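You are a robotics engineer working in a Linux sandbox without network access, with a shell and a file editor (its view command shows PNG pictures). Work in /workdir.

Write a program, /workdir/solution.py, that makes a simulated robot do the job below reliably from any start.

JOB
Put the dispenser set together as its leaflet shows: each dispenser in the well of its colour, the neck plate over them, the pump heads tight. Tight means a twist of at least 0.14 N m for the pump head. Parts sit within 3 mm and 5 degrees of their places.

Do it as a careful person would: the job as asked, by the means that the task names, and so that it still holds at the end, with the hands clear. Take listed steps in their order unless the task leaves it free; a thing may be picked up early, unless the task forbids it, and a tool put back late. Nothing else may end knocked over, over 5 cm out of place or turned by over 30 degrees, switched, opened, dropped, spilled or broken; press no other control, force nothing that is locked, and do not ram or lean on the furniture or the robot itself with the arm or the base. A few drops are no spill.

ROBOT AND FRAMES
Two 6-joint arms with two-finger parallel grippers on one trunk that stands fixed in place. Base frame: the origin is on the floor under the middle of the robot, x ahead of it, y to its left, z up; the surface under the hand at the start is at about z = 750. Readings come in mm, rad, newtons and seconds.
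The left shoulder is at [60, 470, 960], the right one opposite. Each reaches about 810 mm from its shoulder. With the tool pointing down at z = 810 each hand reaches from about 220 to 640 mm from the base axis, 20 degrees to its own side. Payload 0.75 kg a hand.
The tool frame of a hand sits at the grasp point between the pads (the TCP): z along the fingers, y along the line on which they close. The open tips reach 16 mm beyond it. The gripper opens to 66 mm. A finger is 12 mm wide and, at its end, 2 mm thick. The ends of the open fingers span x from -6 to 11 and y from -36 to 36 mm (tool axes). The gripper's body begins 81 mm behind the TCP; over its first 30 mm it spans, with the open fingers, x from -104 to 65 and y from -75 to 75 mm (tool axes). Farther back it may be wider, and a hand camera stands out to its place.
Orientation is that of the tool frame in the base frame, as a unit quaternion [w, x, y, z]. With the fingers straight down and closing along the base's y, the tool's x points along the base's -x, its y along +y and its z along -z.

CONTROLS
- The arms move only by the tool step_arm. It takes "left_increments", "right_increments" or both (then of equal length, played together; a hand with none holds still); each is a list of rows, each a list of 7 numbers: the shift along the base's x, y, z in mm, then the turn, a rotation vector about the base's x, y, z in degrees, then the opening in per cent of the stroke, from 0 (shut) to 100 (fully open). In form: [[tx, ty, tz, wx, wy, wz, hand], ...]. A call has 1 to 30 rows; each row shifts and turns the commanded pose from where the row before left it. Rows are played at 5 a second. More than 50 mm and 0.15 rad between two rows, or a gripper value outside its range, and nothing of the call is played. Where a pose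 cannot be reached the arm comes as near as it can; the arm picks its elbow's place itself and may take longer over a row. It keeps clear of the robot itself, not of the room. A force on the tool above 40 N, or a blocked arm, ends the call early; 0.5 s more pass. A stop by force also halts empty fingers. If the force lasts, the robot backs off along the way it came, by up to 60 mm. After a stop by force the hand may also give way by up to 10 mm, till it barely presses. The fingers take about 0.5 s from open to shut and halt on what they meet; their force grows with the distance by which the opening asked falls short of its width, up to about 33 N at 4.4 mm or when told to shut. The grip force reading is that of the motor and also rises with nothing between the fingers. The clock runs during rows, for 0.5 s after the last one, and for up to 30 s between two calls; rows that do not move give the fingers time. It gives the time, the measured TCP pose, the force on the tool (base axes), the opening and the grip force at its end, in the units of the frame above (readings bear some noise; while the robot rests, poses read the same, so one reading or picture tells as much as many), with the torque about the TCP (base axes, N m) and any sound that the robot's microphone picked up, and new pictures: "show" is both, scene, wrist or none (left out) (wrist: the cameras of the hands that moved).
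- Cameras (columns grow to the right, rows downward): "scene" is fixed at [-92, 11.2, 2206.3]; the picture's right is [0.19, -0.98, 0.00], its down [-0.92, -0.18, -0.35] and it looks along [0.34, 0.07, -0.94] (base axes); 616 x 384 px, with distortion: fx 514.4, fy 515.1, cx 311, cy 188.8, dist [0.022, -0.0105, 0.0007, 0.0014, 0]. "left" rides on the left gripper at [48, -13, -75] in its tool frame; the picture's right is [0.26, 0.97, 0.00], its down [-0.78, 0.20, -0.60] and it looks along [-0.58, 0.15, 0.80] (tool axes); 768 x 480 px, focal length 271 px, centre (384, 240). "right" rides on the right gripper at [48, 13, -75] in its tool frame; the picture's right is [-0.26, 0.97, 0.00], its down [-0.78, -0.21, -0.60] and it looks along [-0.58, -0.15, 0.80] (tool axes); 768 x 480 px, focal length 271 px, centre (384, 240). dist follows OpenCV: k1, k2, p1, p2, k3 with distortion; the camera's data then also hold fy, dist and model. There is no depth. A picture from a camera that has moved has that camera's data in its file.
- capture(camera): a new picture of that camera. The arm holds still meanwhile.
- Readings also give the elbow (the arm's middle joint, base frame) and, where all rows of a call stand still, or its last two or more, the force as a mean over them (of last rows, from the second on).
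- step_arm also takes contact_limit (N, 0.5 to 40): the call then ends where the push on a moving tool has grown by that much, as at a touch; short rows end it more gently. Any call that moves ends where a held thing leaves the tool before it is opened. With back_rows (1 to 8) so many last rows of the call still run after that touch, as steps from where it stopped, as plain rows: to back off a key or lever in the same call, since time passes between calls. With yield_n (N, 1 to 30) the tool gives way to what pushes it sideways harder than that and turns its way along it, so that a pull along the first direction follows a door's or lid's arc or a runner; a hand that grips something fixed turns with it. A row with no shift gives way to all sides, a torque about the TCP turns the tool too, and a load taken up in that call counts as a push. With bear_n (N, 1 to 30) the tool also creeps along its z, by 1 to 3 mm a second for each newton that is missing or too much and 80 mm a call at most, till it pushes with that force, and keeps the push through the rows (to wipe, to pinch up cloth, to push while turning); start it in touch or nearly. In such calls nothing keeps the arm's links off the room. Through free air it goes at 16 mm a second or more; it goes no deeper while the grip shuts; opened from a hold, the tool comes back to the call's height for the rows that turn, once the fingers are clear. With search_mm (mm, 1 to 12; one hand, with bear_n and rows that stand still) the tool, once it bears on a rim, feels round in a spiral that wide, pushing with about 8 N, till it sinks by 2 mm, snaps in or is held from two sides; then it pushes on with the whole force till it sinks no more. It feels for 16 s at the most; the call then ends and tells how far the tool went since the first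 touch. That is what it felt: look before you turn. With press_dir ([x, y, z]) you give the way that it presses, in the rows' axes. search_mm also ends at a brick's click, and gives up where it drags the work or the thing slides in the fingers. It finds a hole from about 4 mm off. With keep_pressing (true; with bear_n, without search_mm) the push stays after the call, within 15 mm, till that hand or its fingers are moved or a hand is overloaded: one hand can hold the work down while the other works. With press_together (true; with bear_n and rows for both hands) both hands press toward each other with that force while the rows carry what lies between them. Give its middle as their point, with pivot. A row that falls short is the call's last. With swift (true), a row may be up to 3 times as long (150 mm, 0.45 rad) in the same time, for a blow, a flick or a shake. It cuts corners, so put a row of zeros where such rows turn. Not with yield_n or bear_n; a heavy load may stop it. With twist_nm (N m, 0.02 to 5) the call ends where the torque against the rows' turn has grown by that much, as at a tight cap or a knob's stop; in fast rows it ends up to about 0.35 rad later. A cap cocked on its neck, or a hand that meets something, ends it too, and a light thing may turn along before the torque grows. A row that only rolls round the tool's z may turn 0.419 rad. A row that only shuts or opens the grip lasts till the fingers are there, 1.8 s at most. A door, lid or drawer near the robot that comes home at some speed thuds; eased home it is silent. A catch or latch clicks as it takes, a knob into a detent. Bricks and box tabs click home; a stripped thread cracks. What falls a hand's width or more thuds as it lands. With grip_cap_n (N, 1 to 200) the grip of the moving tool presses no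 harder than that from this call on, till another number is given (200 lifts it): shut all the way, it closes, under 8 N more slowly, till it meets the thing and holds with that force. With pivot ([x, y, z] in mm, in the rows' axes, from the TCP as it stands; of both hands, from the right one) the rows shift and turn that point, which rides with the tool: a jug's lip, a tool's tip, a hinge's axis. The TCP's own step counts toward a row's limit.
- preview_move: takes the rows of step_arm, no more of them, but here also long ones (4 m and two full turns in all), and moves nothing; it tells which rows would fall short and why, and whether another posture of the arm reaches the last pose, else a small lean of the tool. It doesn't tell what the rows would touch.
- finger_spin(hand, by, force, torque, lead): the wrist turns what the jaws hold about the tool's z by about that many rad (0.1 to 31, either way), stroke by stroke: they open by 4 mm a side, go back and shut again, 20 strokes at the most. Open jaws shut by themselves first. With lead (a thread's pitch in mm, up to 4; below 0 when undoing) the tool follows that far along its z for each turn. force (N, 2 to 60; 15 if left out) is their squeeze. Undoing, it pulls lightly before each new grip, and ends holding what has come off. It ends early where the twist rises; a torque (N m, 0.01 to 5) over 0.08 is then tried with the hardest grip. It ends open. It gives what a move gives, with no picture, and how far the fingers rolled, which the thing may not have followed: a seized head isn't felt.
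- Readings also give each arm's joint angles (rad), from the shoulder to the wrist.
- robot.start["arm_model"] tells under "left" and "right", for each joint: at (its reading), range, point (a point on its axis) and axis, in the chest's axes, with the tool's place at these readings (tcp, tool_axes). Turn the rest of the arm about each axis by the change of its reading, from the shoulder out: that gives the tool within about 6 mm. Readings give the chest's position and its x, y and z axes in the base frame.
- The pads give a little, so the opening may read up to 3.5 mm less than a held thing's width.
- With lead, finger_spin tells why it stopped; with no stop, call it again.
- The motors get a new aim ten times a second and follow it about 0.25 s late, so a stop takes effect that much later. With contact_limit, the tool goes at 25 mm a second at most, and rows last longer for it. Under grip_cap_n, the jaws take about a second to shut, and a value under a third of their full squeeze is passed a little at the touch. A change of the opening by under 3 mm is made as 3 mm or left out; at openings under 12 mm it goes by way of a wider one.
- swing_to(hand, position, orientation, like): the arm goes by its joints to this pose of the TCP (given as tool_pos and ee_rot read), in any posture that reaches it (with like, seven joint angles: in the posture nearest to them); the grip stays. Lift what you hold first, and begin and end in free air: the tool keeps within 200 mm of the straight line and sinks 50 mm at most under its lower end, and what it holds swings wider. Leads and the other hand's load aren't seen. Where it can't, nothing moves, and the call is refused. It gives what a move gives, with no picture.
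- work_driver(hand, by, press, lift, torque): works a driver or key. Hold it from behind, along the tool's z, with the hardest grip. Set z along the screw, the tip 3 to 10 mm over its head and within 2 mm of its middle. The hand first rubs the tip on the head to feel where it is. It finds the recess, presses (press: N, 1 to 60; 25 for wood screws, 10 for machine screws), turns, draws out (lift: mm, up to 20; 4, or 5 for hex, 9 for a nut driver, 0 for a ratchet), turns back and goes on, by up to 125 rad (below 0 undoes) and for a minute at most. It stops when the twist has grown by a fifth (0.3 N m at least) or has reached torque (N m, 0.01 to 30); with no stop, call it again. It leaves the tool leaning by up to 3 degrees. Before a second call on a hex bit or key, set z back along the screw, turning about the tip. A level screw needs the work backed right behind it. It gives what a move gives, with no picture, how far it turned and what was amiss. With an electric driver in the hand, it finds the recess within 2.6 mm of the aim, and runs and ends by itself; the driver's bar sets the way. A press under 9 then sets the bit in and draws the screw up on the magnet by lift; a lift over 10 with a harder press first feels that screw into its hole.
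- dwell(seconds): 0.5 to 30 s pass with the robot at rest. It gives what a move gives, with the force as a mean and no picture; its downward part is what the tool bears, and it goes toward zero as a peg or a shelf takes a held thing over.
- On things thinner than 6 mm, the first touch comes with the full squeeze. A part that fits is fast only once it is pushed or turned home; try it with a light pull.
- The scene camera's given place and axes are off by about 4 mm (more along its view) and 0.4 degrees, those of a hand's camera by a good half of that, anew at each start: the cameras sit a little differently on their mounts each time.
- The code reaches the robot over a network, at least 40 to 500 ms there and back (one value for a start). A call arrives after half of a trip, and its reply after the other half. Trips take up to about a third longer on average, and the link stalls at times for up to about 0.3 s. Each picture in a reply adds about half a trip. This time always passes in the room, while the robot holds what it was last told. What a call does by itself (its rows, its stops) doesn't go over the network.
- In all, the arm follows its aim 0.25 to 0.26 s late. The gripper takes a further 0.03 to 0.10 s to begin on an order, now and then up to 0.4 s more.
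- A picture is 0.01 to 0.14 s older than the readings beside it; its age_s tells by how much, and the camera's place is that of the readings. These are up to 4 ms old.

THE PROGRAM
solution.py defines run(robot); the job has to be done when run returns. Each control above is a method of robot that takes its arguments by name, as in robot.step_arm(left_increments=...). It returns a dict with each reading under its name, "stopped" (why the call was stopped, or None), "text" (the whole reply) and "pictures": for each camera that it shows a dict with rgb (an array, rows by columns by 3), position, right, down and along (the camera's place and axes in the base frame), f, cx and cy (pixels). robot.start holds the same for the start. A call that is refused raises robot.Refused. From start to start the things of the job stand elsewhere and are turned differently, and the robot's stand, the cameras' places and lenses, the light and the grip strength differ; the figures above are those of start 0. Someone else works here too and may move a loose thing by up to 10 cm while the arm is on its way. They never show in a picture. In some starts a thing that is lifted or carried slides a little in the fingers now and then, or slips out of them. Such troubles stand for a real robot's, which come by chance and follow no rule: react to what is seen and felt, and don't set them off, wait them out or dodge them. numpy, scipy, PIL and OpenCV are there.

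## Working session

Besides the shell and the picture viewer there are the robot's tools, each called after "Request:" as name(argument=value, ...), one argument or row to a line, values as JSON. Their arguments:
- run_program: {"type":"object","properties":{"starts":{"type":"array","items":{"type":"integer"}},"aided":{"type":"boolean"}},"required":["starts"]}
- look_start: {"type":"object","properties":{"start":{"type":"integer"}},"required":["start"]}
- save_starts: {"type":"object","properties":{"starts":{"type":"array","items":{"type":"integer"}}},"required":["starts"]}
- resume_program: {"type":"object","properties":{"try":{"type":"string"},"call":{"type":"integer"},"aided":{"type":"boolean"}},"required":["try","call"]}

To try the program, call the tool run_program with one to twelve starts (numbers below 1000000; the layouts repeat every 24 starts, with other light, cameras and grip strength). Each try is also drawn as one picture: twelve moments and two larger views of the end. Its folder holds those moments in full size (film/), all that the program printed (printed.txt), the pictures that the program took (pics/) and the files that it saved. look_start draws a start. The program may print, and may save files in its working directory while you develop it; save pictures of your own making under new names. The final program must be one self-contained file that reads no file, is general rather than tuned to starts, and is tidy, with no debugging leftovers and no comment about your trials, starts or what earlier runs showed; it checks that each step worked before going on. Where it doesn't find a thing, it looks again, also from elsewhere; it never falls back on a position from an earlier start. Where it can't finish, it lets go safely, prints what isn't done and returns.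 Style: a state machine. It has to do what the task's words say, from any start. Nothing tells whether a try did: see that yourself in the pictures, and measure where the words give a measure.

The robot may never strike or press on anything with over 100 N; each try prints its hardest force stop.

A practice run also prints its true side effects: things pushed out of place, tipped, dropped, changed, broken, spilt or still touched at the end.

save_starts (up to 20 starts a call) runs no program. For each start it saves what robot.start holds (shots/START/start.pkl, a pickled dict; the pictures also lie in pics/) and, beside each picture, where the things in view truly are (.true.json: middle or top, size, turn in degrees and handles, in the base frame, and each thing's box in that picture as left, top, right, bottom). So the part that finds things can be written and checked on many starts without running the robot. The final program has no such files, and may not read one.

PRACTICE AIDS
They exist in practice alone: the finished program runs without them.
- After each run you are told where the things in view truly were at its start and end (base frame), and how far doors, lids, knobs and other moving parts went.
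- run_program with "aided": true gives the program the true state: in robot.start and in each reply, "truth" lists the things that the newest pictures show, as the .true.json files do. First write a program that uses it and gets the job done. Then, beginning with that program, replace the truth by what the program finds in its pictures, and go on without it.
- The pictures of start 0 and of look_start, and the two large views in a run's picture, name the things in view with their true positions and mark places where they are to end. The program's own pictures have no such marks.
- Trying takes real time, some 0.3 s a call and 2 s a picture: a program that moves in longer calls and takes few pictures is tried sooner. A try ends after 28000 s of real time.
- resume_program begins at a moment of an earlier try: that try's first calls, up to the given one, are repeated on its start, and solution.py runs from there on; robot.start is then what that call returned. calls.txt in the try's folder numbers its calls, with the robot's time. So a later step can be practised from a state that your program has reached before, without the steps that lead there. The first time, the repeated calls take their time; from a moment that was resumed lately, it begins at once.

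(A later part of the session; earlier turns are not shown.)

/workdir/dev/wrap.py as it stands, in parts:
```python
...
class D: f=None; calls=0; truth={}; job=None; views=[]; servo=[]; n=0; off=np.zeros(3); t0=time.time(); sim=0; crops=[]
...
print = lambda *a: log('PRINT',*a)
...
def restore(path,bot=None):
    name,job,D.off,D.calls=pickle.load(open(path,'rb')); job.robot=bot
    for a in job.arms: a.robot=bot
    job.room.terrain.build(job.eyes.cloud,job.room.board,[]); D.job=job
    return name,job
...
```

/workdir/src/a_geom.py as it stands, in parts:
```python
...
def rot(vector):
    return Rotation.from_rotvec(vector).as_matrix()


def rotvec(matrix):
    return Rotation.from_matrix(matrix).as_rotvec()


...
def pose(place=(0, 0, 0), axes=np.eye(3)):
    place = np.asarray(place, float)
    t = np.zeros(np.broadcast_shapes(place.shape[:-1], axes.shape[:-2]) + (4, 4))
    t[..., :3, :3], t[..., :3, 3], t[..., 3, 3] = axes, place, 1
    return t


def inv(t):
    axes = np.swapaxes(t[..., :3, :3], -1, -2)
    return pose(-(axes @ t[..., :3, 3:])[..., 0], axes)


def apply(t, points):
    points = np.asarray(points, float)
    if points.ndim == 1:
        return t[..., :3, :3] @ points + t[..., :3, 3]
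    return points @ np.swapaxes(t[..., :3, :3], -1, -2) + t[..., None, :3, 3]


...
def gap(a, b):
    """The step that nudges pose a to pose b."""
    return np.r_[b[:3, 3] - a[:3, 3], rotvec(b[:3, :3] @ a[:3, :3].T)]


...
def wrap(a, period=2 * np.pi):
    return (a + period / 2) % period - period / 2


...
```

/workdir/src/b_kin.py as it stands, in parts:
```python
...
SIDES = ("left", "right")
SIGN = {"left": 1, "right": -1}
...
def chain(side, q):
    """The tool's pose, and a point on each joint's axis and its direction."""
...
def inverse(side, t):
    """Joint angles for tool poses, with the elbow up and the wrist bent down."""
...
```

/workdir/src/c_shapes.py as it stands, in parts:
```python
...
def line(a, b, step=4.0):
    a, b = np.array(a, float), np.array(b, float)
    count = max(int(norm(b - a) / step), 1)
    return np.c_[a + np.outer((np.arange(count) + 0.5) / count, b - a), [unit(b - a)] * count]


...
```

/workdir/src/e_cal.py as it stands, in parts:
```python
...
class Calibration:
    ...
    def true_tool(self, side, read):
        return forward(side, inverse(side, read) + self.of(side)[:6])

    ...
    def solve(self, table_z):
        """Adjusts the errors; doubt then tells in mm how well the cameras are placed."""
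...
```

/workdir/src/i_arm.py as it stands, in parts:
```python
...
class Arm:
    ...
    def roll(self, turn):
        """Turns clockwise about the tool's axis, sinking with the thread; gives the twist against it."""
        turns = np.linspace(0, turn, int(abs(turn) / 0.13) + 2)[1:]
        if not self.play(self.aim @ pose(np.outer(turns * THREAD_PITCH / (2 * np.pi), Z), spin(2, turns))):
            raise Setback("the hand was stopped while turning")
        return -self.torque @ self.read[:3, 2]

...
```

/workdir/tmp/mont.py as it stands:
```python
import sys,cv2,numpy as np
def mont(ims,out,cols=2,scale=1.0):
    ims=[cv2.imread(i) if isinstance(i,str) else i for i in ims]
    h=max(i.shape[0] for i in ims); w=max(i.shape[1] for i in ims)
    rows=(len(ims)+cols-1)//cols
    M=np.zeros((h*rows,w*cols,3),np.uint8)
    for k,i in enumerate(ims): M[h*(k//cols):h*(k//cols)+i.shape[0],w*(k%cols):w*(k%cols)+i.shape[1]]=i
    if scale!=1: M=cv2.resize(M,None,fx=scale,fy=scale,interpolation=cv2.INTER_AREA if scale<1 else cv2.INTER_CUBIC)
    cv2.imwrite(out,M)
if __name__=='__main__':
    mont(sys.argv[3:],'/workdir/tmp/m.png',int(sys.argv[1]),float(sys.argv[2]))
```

```bash
cd /workdir; cat > tmp/y.py <<'E'
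exec(open('tmp/lib.py').read())
S=pickle.load(open('runs/023_start29/servo.pkl','rb'))
np.set_printoptions(precision=1,suppress=True,linewidth=200,formatter={'float':lambda x:f'{x:6.1f}'})
pa=pr=None
for c,side,aim,read,F,Tq,o,load,who in S:
    if side!='left': continue
    a,r=inverse(side,aim)*1000,inverse(side,read)*1000
    if 138<=c<=199: print(c,'dA',a-pa,'dR',r-pr,'lead',a-r)
    pa,pr=a,r
    if c==150: print(r)
E
python3 tmp/y.py
```

```text
138 dA [ -36.4  505.9  209.6 -136.2 -216.5   45.9] dR [ -35.2  388.6  429.6 -133.0 -328.4   52.9] lead [   6.9  -10.1   22.5  -37.1  -21.7   28.5]
139 dA [   6.9   -8.7   20.4  -37.9  -19.8   29.5] dR [   1.0   -0.8   24.3  -39.2  -23.3   29.2] lead [  12.7  -17.9   18.6  -35.8  -18.2   28.8]
140 dA [   4.1   -6.1   -1.9    1.5    1.4   -0.7] dR [   6.3    0.1   -7.3   -3.2    8.6    3.1] lead [  10.5  -24.2   24.0  -31.2  -25.4   25.0]
141 dA [  -0.3   -6.2    3.3    3.6   -4.8   -2.6] dR [   1.0    0.6   -0.0   -0.7   -6.1    2.3] lead [   9.2  -31.0   27.3  -26.8  -24.1   20.1]
142 dA [  -1.0   -6.7    3.1    4.3   -0.4   -4.4] dR [  -0.1   -0.3    3.2    2.2   -1.4   -2.7] lead [   8.3  -37.4   27.2  -24.7  -23.1   18.4]
143 dA [  -0.9   -6.2    0.5    2.7    0.8   -2.6] dR [  -0.9   -0.5    0.7    5.8    2.0   -9.9] lead [   8.3  -43.0   27.0  -27.8  -24.4   25.7]
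144 dA [  -0.2   -5.5   -0.5   -1.6   -0.3    4.4] dR [   0.1   -0.1   -0.9    0.2    1.4    0.9] lead [   8.0  -48.4   27.3  -29.6  -26.0   29.2]
145 dA [  -0.3   -5.3   -0.1   -1.7   -1.2    3.8] dR [   0.3   -7.9    0.4   -0.8   -6.2    3.6] lead [   7.3  -45.8   26.9  -30.6  -21.0   29.3]
146 dA [  -0.8    4.2   42.1   -9.1  -38.5   20.9] dR [  -0.2   -2.1   49.6   -4.9  -39.9   21.6] lead [   6.8  -39.5   19.4  -34.8  -19.6   28.6]
147 dA [  -0.7    7.8  -10.1   -2.8    1.8   -2.9] dR [   0.6    0.5   -6.2   -4.5    0.1    2.4] lead [   5.5  -32.1   15.4  -33.1  -17.9   23.3]
148 dA [  -0.9    4.9   -2.5    1.2    1.1   -3.7] dR [  -0.4    1.7   -5.2    0.7    3.2   -1.7] lead [   5.0  -28.9   18.2  -32.6  -19.9   21.3]
149 dA [  -0.6    3.8    1.0    0.7   -1.0   -2.4] dR [   0.5    1.0  -17.5   -2.5    9.7   -4.6] lead [   3.9  -26.2   36.7  -29.4  -30.6   23.5]
150 dA [  -0.9    3.4   12.6    2.3   -7.3    0.9] dR [  -1.8   -4.2   36.0   -0.7  -23.5    3.4] lead [   4.8  -18.7   13.3  -26.4  -14.4   21.0]
[-957.0  911.3  765.5 -353.5 1148.4 -2137.3]
154 dA [  -0.7   -0.9   24.3    4.2  -31.0    5.9] dR [  -1.1   -1.8   33.9    6.7  -33.4    4.9] lead [   5.3  -17.8    3.8  -29.0  -12.0   22.1]
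155 dA [   0.3    1.0   -7.3   -1.4    1.8   -0.2] dR [   0.4    0.2    0.7    0.1   -1.2   -2.2] lead [   5.2  -17.0   -4.2  -30.4   -9.1   24.1]
156 dA [   0.0    1.0   -8.0   -1.5    2.8    1.3] dR [  -2.1    1.9  -17.0    4.5    9.5   -5.9] lead [   7.3  -17.9    4.8  -36.4  -15.8   31.3]
157 dA [   1.5   -0.7    4.4   -4.8   -4.0    5.8] dR [   0.3   -1.4    1.8   -7.0   -4.2    1.9] lead [   8.6  -17.2    7.5  -34.2  -15.5   35.2]
158 dA [   1.4    0.2    3.2    0.2   -1.0    4.4] dR [   0.3   -0.5   13.3   -2.4  -11.7   18.4] lead [   9.6  -16.5   -2.6  -31.7   -4.8   21.2]
159 dA [   1.0    0.5   -6.0    2.3    6.7   -9.0] dR [  -0.9    1.6   -4.3    2.8    9.1  -10.0] lead [  11.6  -17.6   -4.3  -32.2   -7.3   22.2]
160 dA [   1.7   -0.4   -3.4    0.0    0.7   -1.7] dR [   1.7    2.0  -15.3   -1.2   11.4   -0.5] lead [  11.6  -20.0    7.7  -31.0  -18.1   21.1]
161 dA [   0.5   -2.1    7.9    0.7   -7.5   -0.9] dR [   0.3   -0.2   -0.0    0.0   -4.1   -1.9] lead [  11.8  -21.8   15.6  -30.3  -21.5   22.0]
162 dA [   0.4   -1.9    7.8    0.7   -4.5    0.3] dR [   0.4    0.2    0.8    2.4    0.4   -3.1] lead [  11.7  -23.9   22.6  -32.0  -26.5   25.4]
165 dA [   1.3   11.0  -19.2   -1.9   23.3   -3.7] dR [   1.5   -1.3   10.8   -2.0    0.7   -2.6] lead [  11.5  -11.6   -7.5  -31.9   -3.8   24.3]
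166 dA [  -0.2    9.3  -22.3   -0.1   16.4   -0.9] dR [   0.2    1.6  -19.5    2.3   15.5   -3.3] lead [  11.1   -3.9  -10.3  -34.2   -2.9   26.7]
167 dA [  -0.3    7.9   -8.1   -1.8    5.4    1.8] dR [   0.3    1.6  -12.6   -3.4   13.3    1.5] lead [  10.6    2.5   -5.8  -32.7  -10.8   27.0]
168 dA [  -0.5    6.7    0.9    0.4   -4.0    1.2] dR [  -0.3   10.4   -5.5    0.1   -0.9   -1.0] lead [  10.4   -1.3    0.6  -32.4  -13.8   29.2]
169 dA [  -0.3   -0.5    4.5    0.3   -3.2    1.8] dR [   0.3    6.6  -11.4    0.3    6.6   -0.2] lead [   9.8   -8.4   16.5  -32.4  -23.7   31.1]
170 dA [  -0.5   -5.0   12.2    0.0   -7.7    2.0] dR [   0.3    0.9   -0.8   -0.1   -0.0    0.3] lead [   9.1  -14.2   29.5  -32.3  -31.4   32.8]
171 dA [  -0.7   -5.5   12.5    0.1   -7.6    1.7] dR [  -0.6   -1.1   16.0    0.3  -11.9    5.2] lead [   9.0  -18.6   25.9  -32.5  -27.1   29.4]
172 dA [  -0.3   -4.9    1.6    0.1    0.5   -2.2] dR [   0.0    0.1    0.4   -0.1   -0.5    0.2] lead [   8.7  -23.6   27.2  -32.3  -26.1   27.0]
173 dA [  -0.3   -4.9    1.2    0.2    0.9   -2.4] dR [   0.2    2.7   -2.2    3.6    2.6   -7.3] lead [   8.2  -31.2   30.6  -35.7  -27.7   32.0]
176 dA [  -0.2   -8.2   -0.6   -4.2    2.8    3.1] dR [  -0.4    0.8    6.3   -2.9   -3.2    1.0] lead [   8.3  -40.2   23.8  -37.0  -21.7   34.1]
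177 dA [   0.1   -5.8   -5.7   -0.8    4.5    1.3] dR [  -0.1   -4.5    8.0   -8.1   -1.7   10.5] lead [   8.5  -41.5   10.1  -29.7  -15.5   24.9]
178 dA [   0.1   -2.6  -11.4    5.1    5.5   -6.1] dR [   0.5   -2.9   -5.7    5.5   -0.9   -8.1] lead [   8.1  -41.2    4.4  -30.1   -9.1   26.9]
179 dA [  -0.2   -0.9   -6.8    1.0    6.1   -0.3] dR [   0.2    3.5  -13.1    1.6   11.0   -3.8] lead [   7.7  -45.5   10.7  -30.7  -14.1   30.4]
180 dA [  -0.3   -3.5    2.8   -0.3   -1.7    2.7] dR [  -0.8   -7.7    5.5    0.9   -5.0    6.9] lead [   8.3  -41.4    7.9  -31.9  -10.8   26.2]
181 dA [   0.2    1.1    0.3   -0.7    1.0   -2.2] dR [   0.8   -1.4   -1.1   -1.0   -0.6    5.3] lead [   7.6  -38.9    9.3  -31.6   -9.2   18.7]
182 dA [  -0.4    1.7    1.6    0.2    1.0   -5.9] dR [  -0.7   -0.4    0.5    0.7    5.7  -13.8] lead [   7.9  -36.8   10.4  -32.1  -13.9   26.7]
183 dA [   0.2    2.4    0.6   -0.8   -2.4    4.1] dR [   0.5    1.1   -2.1   -2.0    3.2    0.3] lead [   7.6  -35.5   13.1  -31.0  -19.4   30.5]
184 dA [  -0.2    1.7    2.0    0.5   -4.6    4.0] dR [  -0.6   -2.4   -0.2    1.8   -3.6    0.7] lead [   8.1  -31.4   15.3  -32.3  -20.4   33.7]
187 dA [   0.1    6.0   19.6   -4.7  -22.6   11.3] dR [   0.5    3.1   13.6    0.6  -21.5    8.6] lead [   7.6  -28.6   21.2  -37.5  -21.5   36.4]
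188 dA [  -0.2    9.8   20.2   -8.0  -22.0   12.1] dR [   0.6   -2.4   17.5  -14.0  -21.7   20.3] lead [   6.8  -16.4   24.0  -31.6  -21.8   28.3]
189 dA [  -0.6   18.5   16.1   -0.8  -20.6    4.3] dR [  -1.2    1.0   26.9   -0.5  -26.0   -0.6] lead [   7.3    1.1   13.3  -31.8  -16.4   33.1]
190 dA [   0.3   26.2    2.9   -3.2  -14.6   10.7] dR [   0.5    3.1   -0.2  -17.0  -12.7   26.1] lead [   7.1   24.2   16.4  -18.0  -18.2   17.7]
191 dA [  -0.0   34.8    4.2    6.4  -16.5   -2.6] dR [  -7.8    0.7    3.6   -2.1  -28.2    1.3] lead [  14.9   58.3   17.0   -9.4   -6.5   13.9]
192 dA [   0.0  -34.8   -4.2   -6.4   16.5    2.6] dR [   2.1   30.3    2.5   12.8   11.2   -9.5] lead [  12.9   -6.8   10.3  -28.6   -1.2   26.0]
193 dA [   0.0    0.0    0.0    0.0    0.0    0.0] dR [   1.6    0.0   14.2    2.0    4.3   -0.9] lead [  11.2   -6.8   -3.8  -30.6   -5.5   26.9]
194 dA [   7.3  -32.4   24.8   -0.5    9.8    3.9] dR [   5.6  -11.4   15.9   -1.0    2.9    1.6] lead [  12.9  -27.8    5.1  -30.1    1.4   29.2]
195 dA [   8.6  -44.3   25.1    0.3   17.6    4.4] dR [  10.1  -39.6   16.0    2.2   29.4   -0.1] lead [  11.4  -32.5   14.2  -32.0  -10.4   33.6]
196 dA [   6.7  -37.4   27.0   -1.4    6.1    6.9] dR [   7.8  -41.9   34.9   -3.7   -1.5   14.4] lead [  10.3  -28.0    6.3  -29.7   -2.9   26.1]
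197 dA [   6.4  -28.2   14.2    1.7   16.8   -1.9] dR [   4.6  -27.5   10.7    2.2   23.7   -0.5] lead [  12.1  -28.7    9.8  -30.2   -9.8   24.8]
198 dA [  -0.0  -10.1  -31.7    8.0   38.2  -18.5] dR [  -0.2   -6.5  -22.8    6.8   37.3  -14.6] lead [  12.3  -32.2    0.9  -28.9   -8.9   20.9]
199 dA [   0.1   -9.5  -43.2    7.8   41.4  -20.6] dR [   0.7  -11.7  -44.8    7.3   42.5  -22.7] lead [  11.7  -29.9    2.5  -28.4  -10.0   22.9]
```

```bash
cd /workdir; cat > tmp/sv.py <<'E'
exec(open('tmp/lib.py').read())
ims=[]
def lever(side,q):
    T,P,A=chain(side,q); pts=np.array([(P[1]+P[2])/2,(P[2]+P[3])/2,apply(T,[0,0,-110])]); m=np.array([.8,.75,.9])
    mask=np.array([[1,1,1],[1,1,1],[0,1,1],[0,0,1],[0,0,1],[0,0,1]])
    return np.array([np.sum(mask[j]*m*(np.cross(pts-P[j],-Z)@A[j])) for j in range(6)])*9.8e-3
for run in sys.argv[1:]:
  S=pickle.load(open(run+'/servo.pkl','rb'))
  for sd in SIDES:
    R=[(inverse(s[1],s[2]),inverse(s[1],s[3]),s[7],s[8]) for s in S if s[1]==sd]
    for j in range(6):
        im=np.full((300,240,3),255,'u1'); cv2.rectangle(im,(0,0),(239,299),0); 
        for y in range(-60,61,20): cv2.line(im,(0,150-2*y),(240,150-2*y),(220,220,220) if y else 0)
        for (a0,r0,_,_),(a,r,l,w) in zip(R,R[1:]):
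            d=r[j]-r0[j]
            if abs(d)>.012:
                g=lever(sd,r)[j]; x=[r[0]*60+120,g*26,g*45,g*100+120,g*100+120,r[5]*35+120][j]
                cv2.circle(im,(int(x),int(150-2000*(a[j]-r[j]))),2,(0,0,255) if d>0 else (255,0,0),1 if l and 'disp' in l else -1)
        ims.append(im)
mont(ims,'tmp/m.png',6)
E
python3 tmp/sv.py runs/023_start29
```

```text
(no output)
```

View /workdir/tmp/m.png

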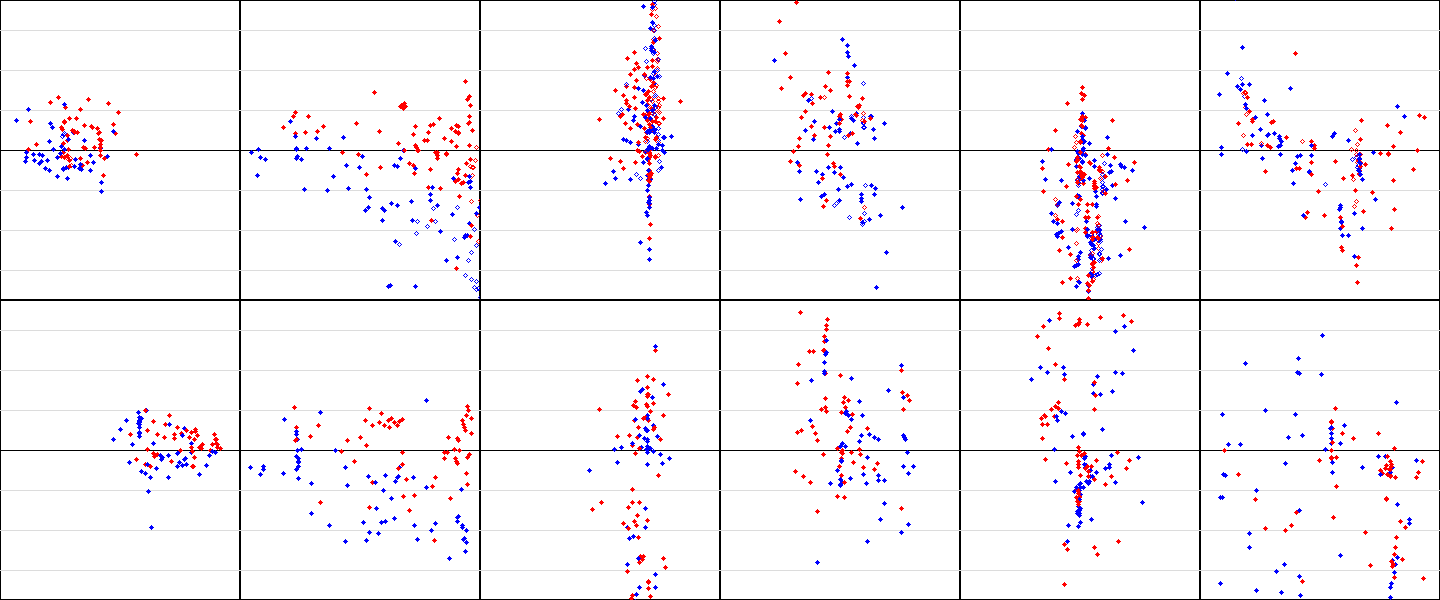

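```bash
cd /workdir; cat > tmp/y.py <<'E'
exec(open('tmp/lib.py').read())
S=pickle.load(open('runs/023_start29/servo.pkl','rb'))
np.set_printoptions(precision=1,suppress=True,linewidth=200,formatter={'float':lambda x:f'{x:5.1f}'})
def tau(side,read,F,Tq):
    T,P,A=chain(side,inverse(side,read)); return -np.sum(A*(np.cross(T[:3,3]-P,F)+Tq),1)
im=np.full((800,1100,3),255,'u1'); C=[(0,0,255),(0,160,0),(255,0,0)]
for k in range(4): cv2.line(im,(0,100+200*k),(1100,100+200*k),0)
for c,side,aim,read,F,Tq,o,load,who in S:
    g=gap(read,aim); k=2*SIDES.index(side)
    for j in range(3):
        cv2.circle(im,(c,int(100+200*k-4*g[j])),1,C[j],-1); cv2.circle(im,(c,int(300+200*k-1000*g[3+j])),1,C[j],-1)
    if side!='left': continue
    a,r=inverse(side,aim)*1000,inverse(side,read)*1000
    if 138<=c<=173: print(c,'dA',(a-pa)[:3],'dR',(r-pr)[:3],'lead',(a-r)[:3],'tau',tau(side,read,F,Tq)*10)
    pa,pr=a,r
cv2.imwrite('tmp/m.png',im)
E
python3 tmp/y.py
```

```text
138 dA [-36.4 505.9 209.6] dR [-35.2 388.6 429.6] lead [  6.9 -10.1  22.5] tau [6676.3 -14326.5 -20756.1 -412.5 -15983.0  -0.4]
139 dA [  6.9  -8.7  20.4] dR [  1.0  -0.8  24.3] lead [ 12.7 -17.9  18.6] tau [-771.9 -1092.6 9288.6 596.0 11073.4   0.1]
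140 dA [  4.1  -6.1  -1.9] dR [  6.3   0.1  -7.3] lead [ 10.5 -24.2  24.0] tau [6582.5 -27126.6 -29530.6 -2217.3 -18669.1  -0.2]
141 dA [ -0.3  -6.2   3.3] dR [  1.0   0.6  -0.0] lead [  9.2 -31.0  27.3] tau [1010.5 -4679.1 4894.9 512.7 8092.7   0.1]
142 dA [ -1.0  -6.7   3.1] dR [ -0.1  -0.3   3.2] lead [  8.3 -37.4  27.2] tau [-2031.8 -4563.1 16381.4 745.4 21082.4   0.3]
143 dA [ -0.9  -6.2   0.5] dR [ -0.9  -0.5   0.7] lead [  8.3 -43.0  27.0] tau [-5748.8 -16908.4 -4184.0 -2751.8 4819.0   0.3]
144 dA [ -0.2  -5.5  -0.5] dR [  0.1  -0.1  -0.9] lead [  8.0 -48.4  27.3] tau [-9011.2 -12305.2 10059.9 -2145.2 18482.2   0.1]
145 dA [ -0.3  -5.3  -0.1] dR [  0.3  -7.9   0.4] lead [  7.3 -45.8  26.9] tau [-5383.7 -1159.4 22386.3 505.7 26069.9   0.4]
146 dA [ -0.8   4.2  42.1] dR [ -0.2  -2.1  49.6] lead [  6.8 -39.5  19.4] tau [-8305.4 -2991.0 20697.1 -412.7 24169.9   0.0]
147 dA [ -0.7   7.8 -10.1] dR [  0.6   0.5  -6.2] lead [  5.5 -32.1  15.4] tau [3872.4 -28065.9 -23712.0 -2460.5 -11059.1   0.1]
148 dA [ -0.9   4.9  -2.5] dR [ -0.4   1.7  -5.2] lead [  5.0 -28.9  18.2] tau [6458.2 -14232.5 -11685.0   3.6 -5455.2  -0.2]
149 dA [ -0.6   3.8   1.0] dR [  0.5   1.0 -17.5] lead [  3.9 -26.2  36.7] tau [2110.0 -13135.2 -18127.1 -1745.4 -13039.3  -0.2]
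150 dA [ -0.9   3.4  12.6] dR [ -1.8  -4.2  36.0] lead [  4.8 -18.7  13.3] tau [-4467.2 -6058.0 -1320.9 -1592.4 1926.4   0.4]
154 dA [ -0.7  -0.9  24.3] dR [ -1.1  -1.8  33.9] lead [  5.3 -17.8   3.8] tau [-3994.7 668.7 14970.8 407.4 15303.7   0.2]
155 dA [  0.3   1.0  -7.3] dR [  0.4   0.2   0.7] lead [  5.2 -17.0  -4.2] tau [820.1 -21206.2 -16579.0 -2231.7 -6603.1   0.2]
156 dA [  0.0   1.0  -8.0] dR [ -2.1   1.9 -17.0] lead [  7.3 -17.9   4.8] tau [9070.8 -30458.1 -28145.1 -1468.4 -14499.2  -0.0]
157 dA [  1.5  -0.7   4.4] dR [  0.3  -1.4   1.8] lead [  8.6 -17.2   7.5] tau [1239.0 -6753.7 -1923.4 -134.2 1330.7  -0.7]
158 dA [  1.4   0.2   3.2] dR [  0.3  -0.5  13.3] lead [  9.6 -16.5  -2.6] tau [-5715.7 -3538.1 14585.4 -233.5 17070.9  -0.1]
159 dA [  1.0   0.5  -6.0] dR [ -0.9   1.6  -4.3] lead [ 11.6 -17.6  -4.3] tau [-1010.9 -25040.6 -24114.3 -3616.7 -12442.4  -0.1]
160 dA [  1.7  -0.4  -3.4] dR [  1.7   2.0 -15.3] lead [ 11.6 -20.0   7.7] tau [6420.2 -23013.2 -24348.0 -1593.4 -14214.7  -0.8]
161 dA [  0.5  -2.1   7.9] dR [  0.3  -0.2  -0.0] lead [ 11.8 -21.8  15.6] tau [-5183.0 -456.4 8425.6 -586.4 9321.6   0.3]
162 dA [  0.4  -1.9   7.8] dR [  0.4   0.2   0.8] lead [ 11.7 -23.9  22.6] tau [-6292.8 3476.5 14970.0 -101.5 14243.0  -0.2]
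165 dA [  1.3  11.0 -19.2] dR [  1.5  -1.3  10.8] lead [ 11.5 -11.6  -7.5] tau [2069.6 -16429.2 -11874.9 -1278.8 -4202.0  -0.7]
166 dA [ -0.2   9.3 -22.3] dR [  0.2   1.6 -19.5] lead [ 11.1  -3.9 -10.3] tau [9103.8 -31937.6 -33924.3 -2143.9 -19993.5   0.3]
167 dA [ -0.3   7.9  -8.1] dR [  0.3   1.6 -12.6] lead [ 10.6   2.5  -5.8] tau [9442.9 -25959.1 -33279.2 -1779.4 -22635.7  -0.5]
168 dA [ -0.5   6.7   0.9] dR [ -0.3  10.4  -5.5] lead [ 10.4  -1.3   0.6] tau [7600.6 -10815.1 -21000.5 -431.2 -17330.2  -0.2]
169 dA [ -0.3  -0.5   4.5] dR [  0.3   6.6 -11.4] lead [  9.8  -8.4  16.5] tau [6372.4 -16840.9 -28780.4 -1753.5 -22734.3   0.5]
170 dA [ -0.5  -5.0  12.2] dR [  0.3   0.9  -0.8] lead [  9.1 -14.2  29.5] tau [404.1 -2308.0 -2131.7 -195.1 -1121.3   0.3]
171 dA [ -0.7  -5.5  12.5] dR [ -0.6  -1.1  16.0] lead [  9.0 -18.6  25.9] tau [-2544.0 6282.0 13574.8 884.3 11425.0  -0.4]
172 dA [ -0.3  -4.9   1.6] dR [  0.0   0.1   0.4] lead [  8.7 -23.6  27.2] tau [5856.6 -8641.0 -4368.8 781.7 -455.6  -0.1]
173 dA [ -0.3  -4.9   1.2] dR [  0.2   2.7  -2.2] lead [  8.2 -31.2  30.6] tau [-5382.5 -3544.4 13503.7 -331.8 16609.0  -0.0]
```

View /workdir/tmp/m.png

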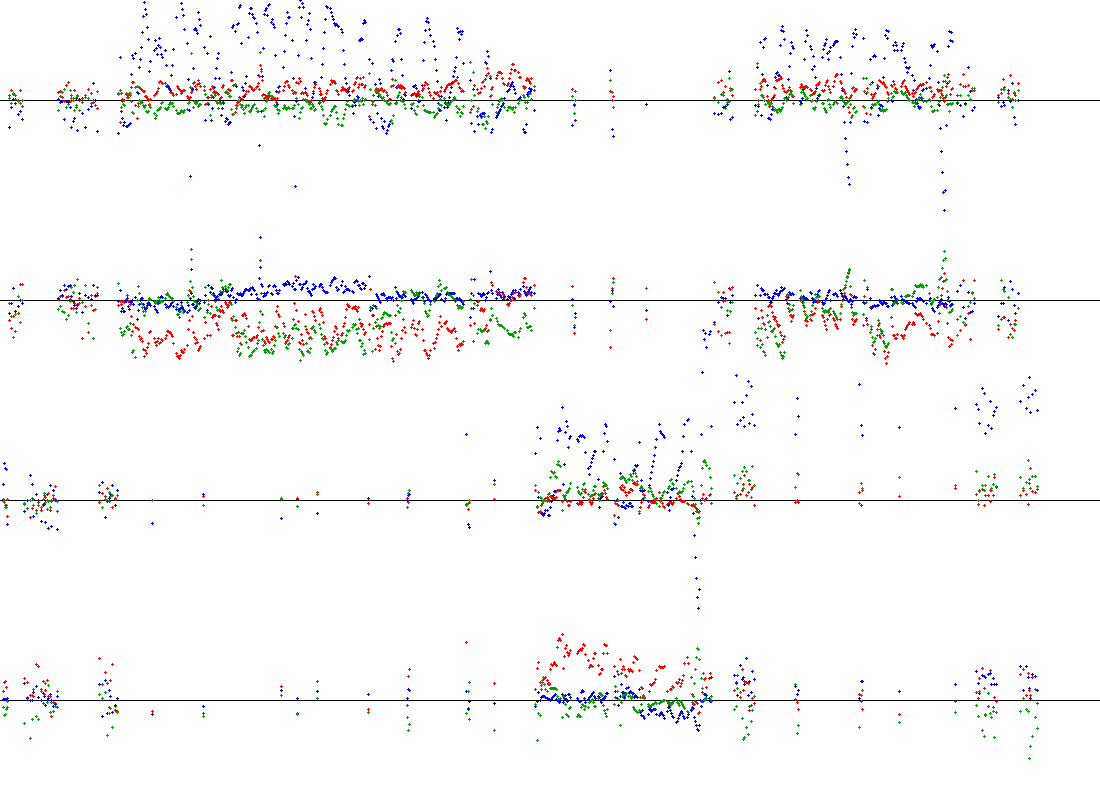

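```bash
cd /workdir; sed -n 698,702p runs/023_start29/calls.txt; cat > tmp/lib2.py <<'E'
import glob,sys
for m in sorted(glob.glob('/workdir/src/*.py'))+['/workdir/dev/wrap.py']: exec(compile(open(m).read(),m,'exec'))
del print
D.f=sys.stdout
sys.path.insert(0,'/workdir/tmp')
from mont import mont
def snaps(run): return sorted(glob.glob(f'/workdir/runs/{run}*/snap*.pkl'),key=lambda f:int(f.split('snap')[1][:-4]))
def stockviews(f):
    V,cloud,P=pickle.load(open(f,'rb'))
    for v in V: v.rgb=cv2.imdecode(v.rgb,-1); v.clear=cv2.imdecode(v.clear,-1)
    return V,cloud,P
E
cat > tmp/sv.py <<'E'
exec(open('tmp/lib2.py').read())
ims=[]
def lever(side,q):
    T,P,A=chain(side,q); pts=np.array([(P[1]+P[2])/2,(P[2]+P[3])/2,apply(T,[0,0,-110])]); m=np.array([.8,.75,.9])
    mask=np.array([[1,1,1],[1,1,1],[0,1,1],[0,0,1],[0,0,1],[0,0,1]])
    return np.array([np.sum(mask[j]*m*(np.cross(pts-P[j],-Z)@A[j])) for j in range(6)])*9.8e-3
run='023'
S=pickle.load(open(glob.glob(f'runs/{run}*')[0]+'/servo.pkl','rb')); cal=restore(snaps(run)[0])[1].eyes.calibration
print(cal.errors.reshape(2,12)[:,:6]*1000)
for sd in SIDES:
    R=[s for s in S if s[1]==sd and s[0]<690]
    A=np.array([s[2] for s in R]); Tt=cal.true_tool(sd,np.array([s[3] for s in R])); Tr=np.array([s[3] for s in R])
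    for T in (Tr,Tt):
        d=rotvec(A[:,:3,:3].transpose(0,2,1)@T[:,:3,:3]); e=T[:,:3,3]-A[:,:3,3]; print(sd,d.mean(0)*1000,d.std(0)*1000,e.mean(0),e.std(0))
    A=pose(A[:,:3,3]+np.r_[e.mean(0)[:2],0],A[:,:3,:3]@rot(d.mean(0)))
    R=[(inverse(sd,a),inverse(sd,t),s[7],0) for a,t,s in zip(A,Tt,R)]
    for j in range(6):
        im=np.full((300,240,3),255,'u1'); cv2.rectangle(im,(0,0),(239,299),0); 
        for y in range(-60,61,20): cv2.line(im,(0,150-2*y),(240,150-2*y),(220,220,220) if y else 0)
        for (a0,r0,_,_),(a,r,l,w) in zip(R,R[1:]):
            d=r[j]-r0[j]
            if abs(d)>.012:
                g=lever(sd,r)[j]; x=[r[0]*60+120,g*24,g*45,g*100+120,g*100+120,r[5]*35+120][j]
                cv2.circle(im,(int(x),int(150-2000*(a[j]-r[j]))),2,(0,0,255) if d>0 else (255,0,0),1 if l and 'disp' in l else -1)
        ims.append(im)
mont(ims,'tmp/m.png',6)
E
python3 tmp/sv.py
```

```text
698 1162.0 s step_arm
699 1162.9 s step_arm
700 1164.3 s step_arm
701 1165.5 s step_arm
702 1166.8 s step_arm
[[  6.4   0.6  -1.3 -16.9  -2.  -74.1]
 [-12.2  -7.7   4.4  27.3  -1.3 -15. ]]
left [19.7 -9.4 -1.1] [27.2 23.4  8.2] [-2.4  1.  -6.5] [ 2.1  2.4 10.5]
left [ 20.1  -9.1 -87.2] [30.2 17.1 10. ] [-1.3  0.7 -6. ] [ 2.   2.4 10.2]
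right [ -7.9 -18.   -3.6] [11.  22.5 12.8] [-0.2 -1.9 -5.5] [1.7 2.7 7.7]
right [ 2.  -4.2  0.1] [20.3 25.3 16.4] [ 1.3 -4.  -4.2] [2.5 3.8 8.1]
```

View /workdir/tmp/m.png

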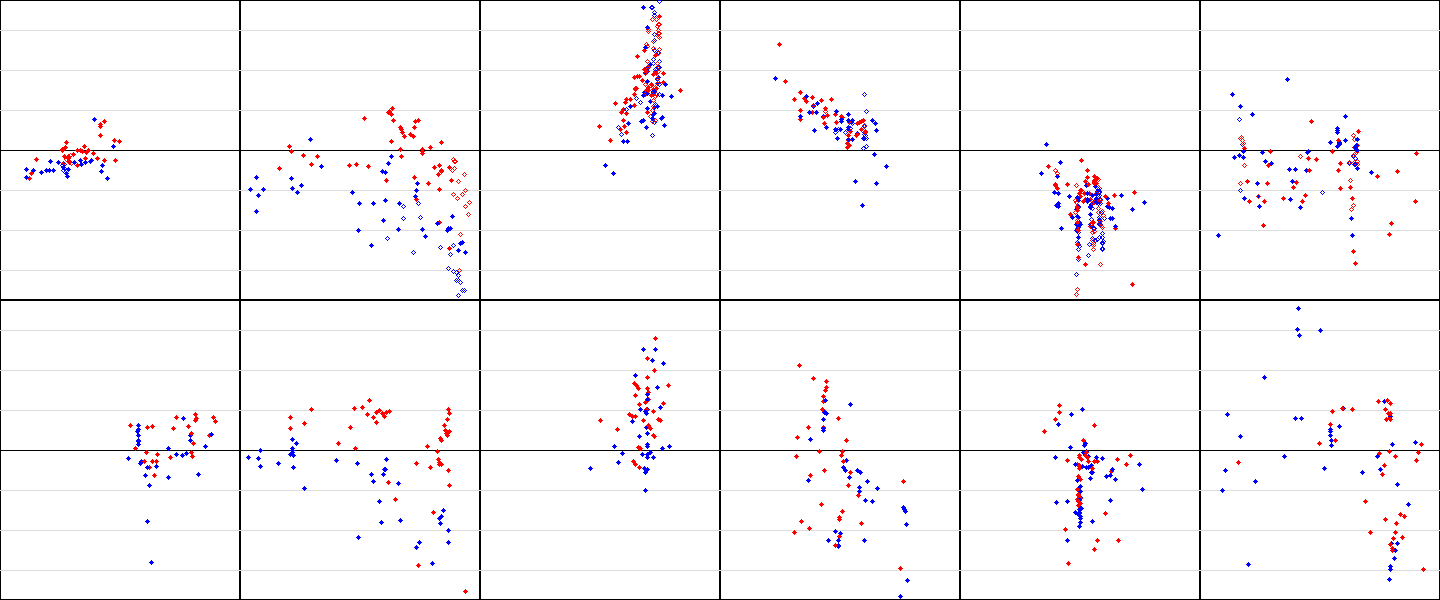

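```bash
cd /workdir; cat > tmp/sv2.py <<'E'
exec(open('tmp/sv.py').read().split("run='023'")[0])
run=sys.argv[1]
S=pickle.load(open(glob.glob(f'runs/{run}*')[0]+'/servo.pkl','rb'))
for sd in SIDES:
    R=[s for s in S if s[1]==sd and s[0]<690]; rows=[];y=[];J_=[];C=[]
    for s0,s in zip(R,R[1:]):
        q=inverse(sd,s[3]); d=q-inverse(sd,s0[3]); T,P,A=chain(sd,q); J=np.vstack([np.cross(A,T[:3,3]-P).T,A.T]); Ji=np.linalg.inv(J); g=lever(sd,q)
        w=(1 if s[7] and 'disp' in s[7] else 0)*J[2]/500
        for j in range(6):
            if abs(d[j])>.02 and (s[8] in('glide','visit','travel')):
                f=np.zeros((6,4)); f[j]=[g[j],np.sign(d[j]),np.sign(d[j])*abs(g[j])*(j==1),w[j]]
                rows.append(np.r_[Ji[j,:3]*1000,Ji[j,3:]@T[:3,:3],f.ravel()]); y.append((inverse(sd,s[2])-q)[j]*1000); J_.append(j); C.append((s[0],d[j]>0,s[8]=='glide'))
    Aa,y,J_=np.array(rows),np.array(y),np.array(J_); w=np.ones(len(y))
    for _ in range(6):
        x=np.linalg.solve((Aa.T*w)@Aa+.1*np.eye(30),(Aa.T*w)@y); r=y-Aa@x; w=1/(1+(r/5)**2)
    print(sd,x[:6]); print(x[6:].reshape(6,4)); print([round(1.48*np.median(abs(r[J_==j])),1) for j in range(6)])
    for j in range(6):
        im=np.full((150,700,3),255,'u1'); cv2.rectangle(im,(0,0),(699,149),0); cv2.line(im,(0,75),(700,75),0)
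        for (c,up,gl),e,k in zip(C,r,J_):
            if k==j: cv2.circle(im,(c,int(75-2*e)),2,(0,0,255) if up else (255,0,0),-1 if gl else 1)
        ims.append(im)
mont([i for p in zip(ims[:6],ims[6:]) for i in p],'tmp/m.png',2)
E
python3 tmp/sv2.py 023
```

```text
Traceback (most recent call last):
  File "/workdir/tmp/sv2.py", line 15, in <module>
    x=np.linalg.solve((Aa.T*w)@Aa+.1*np.eye(30),(Aa.T*w)@y); r=y-Aa@x; w=1/(1+(r/5)**2)
ValueError: solve: Input operand 1 does not have enough dimensions (has 0, gufunc core with signature (m,m),(m,n)->(m,n) requires 2)
```

View /workdir/tmp/m.png

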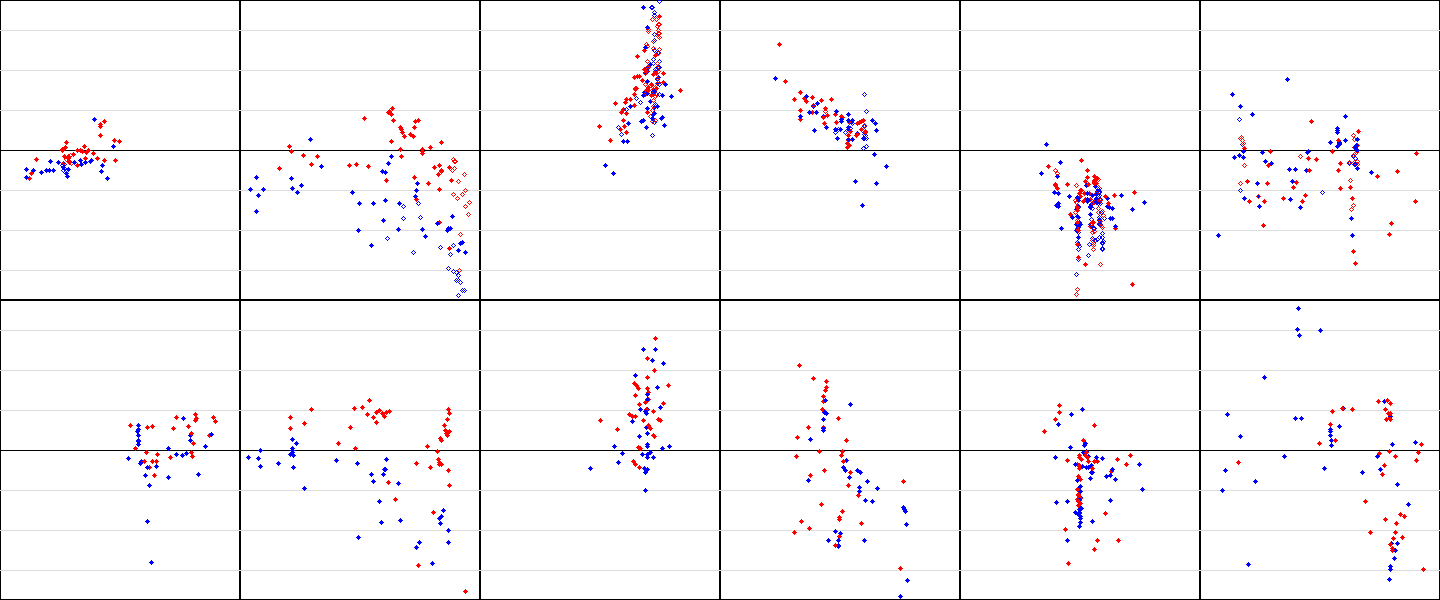

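```bash
cd /workdir; sed -i "s/ and (s\[8\] in('glide','visit','travel'))//; s/s\[8\]=='glide'/s[8]=='step'/" tmp/sv2.py; python3 tmp/sv2.py 023
```

```text
left [ -0.3   1.4  -8.8 -18.2  12.   -1.3]
[[  0.    2.3   0.    0. ]
 [ -2.2   1.4   1.8   8.5]
 [ -2.6   4.9   0.   -4.6]
 [-11.6   2.7   0.    6.8]
 [ -6.6   2.9   0.    4.8]
 [ -0.    1.9   0.   -0. ]]
[np.float64(2.6), np.float64(4.4), np.float64(7.1), np.float64(3.0), np.float64(5.6), np.float64(5.6)]
right [-0.9 -0.5 -7.1 18.3 10.5 -1.5]
[[ 0.   2.1  0.   0. ]
 [-2.7  2.9  1.4  0. ]
 [-2.4  6.8  0.   0. ]
 [-7.3  3.6  0.   0. ]
 [-8.5  2.4  0.   0. ]
 [ 0.   2.4  0.   0. ]]
[np.float64(3.3), np.float64(4.2), np.float64(6.1), np.float64(3.4), np.float64(5.1), np.float64(4.8)]
```

View /workdir/tmp/m.png

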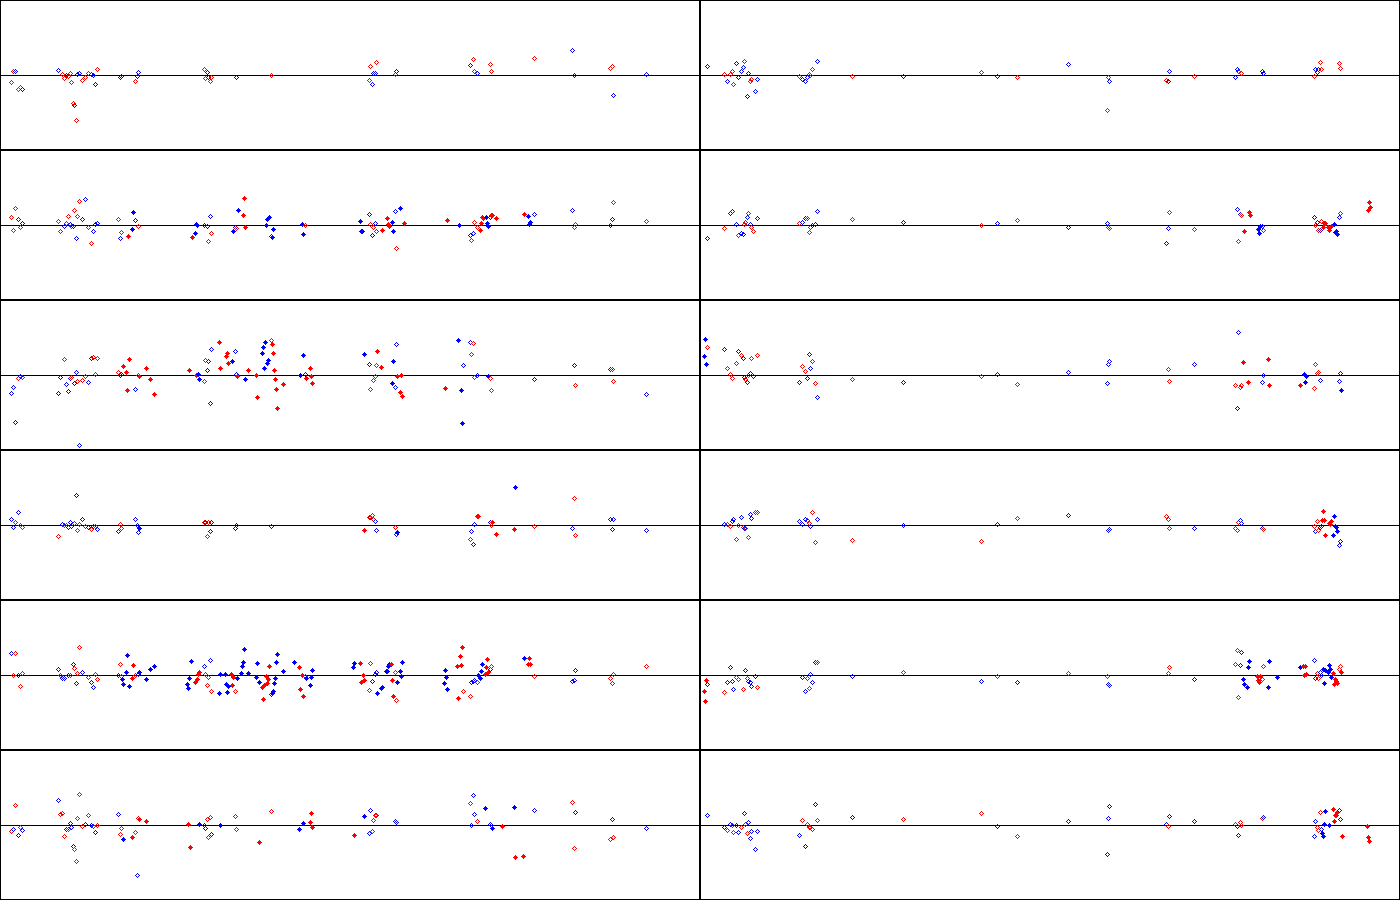

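```bash
cd /workdir; cat > tmp/y.py <<'E'
exec(open('tmp/lib2.py').read())
V,_,_=stockviews('runs/023_start29/stock116.pkl'); np.set_printoptions(precision=2)
L=[v for v in V if v.side=='left']; print(np.std([gap(L[0].mount,v.mount)*[1,1,1,1000,1000,1000] for v in L],0))
for s in range(6):
    st=pickle.load(open(f'shots/{s}/start.pkl','rb'))
    for sd in SIDES:
        read=pose(st[sd+'_tool_pos'],Rotation.from_quat(np.roll(st[sd+'_ee_rot'],-1)).as_matrix()); q=np.array(st[sd+'_joint angles']); print(s,sd,(inverse(sd,read)-q[[0,1,3,4,5,6]]*[SIGN[sd]*-1,1,1,1,1,1])*1000)
print([k for k in st])
E
python3 tmp/y.py
```

```text
[0.16 0.15 0.13 1.38 1.14 0.84]
0 left [   -0.55    -1.13     2.87     0.9     -2.75 -1835.51]
0 right [-1.07 -0.42  1.26 -2.25 -0.28  0.76]
1 left [   -0.12    -0.77     0.53     1.33    -3.1  -1378.12]
1 right [-0.51 -1.66  4.02 -0.86 -2.92  1.34]
2 left [   0.14   -0.19   -0.79    6.22   -0.37 -721.81]
2 right [ 0.7  -1.19  2.75 -1.8  -2.95 -0.18]
3 left [    0.33    -0.39     1.52     1.44    -1.19 -1760.64]
3 right [ 1.07  0.76 -1.16 -1.21 -0.18  2.02]
4 left [    0.41    -0.65     0.9     -3.72    -2.35 -1410.59]
4 right [ 0.75 -0.4  -0.06 -1.51  0.49  1.77]
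5 left [   -0.38     0.55    -0.81    -2.75    -1.55 -1480.26]
5 right [ 1.09 -0.48  1.04 -0.2  -1.99  0.09]
['stopped', 'text', 'time_s', 'left_tool_pos', 'left_ee_rot', 'left_contact_force', 'left_ft_torque', 'left_opening', 'left_gripper_force', 'left_joint angles', 'left_elbow', 'right_tool_pos', 'right_ee_rot', 'right_contact_force', 'right_ft_torque', 'right_opening', 'right_gripper_force', 'right_joint angles', 'right_elbow', 'chest position', 'chest axes', 'pictures', 'arm_model']
```

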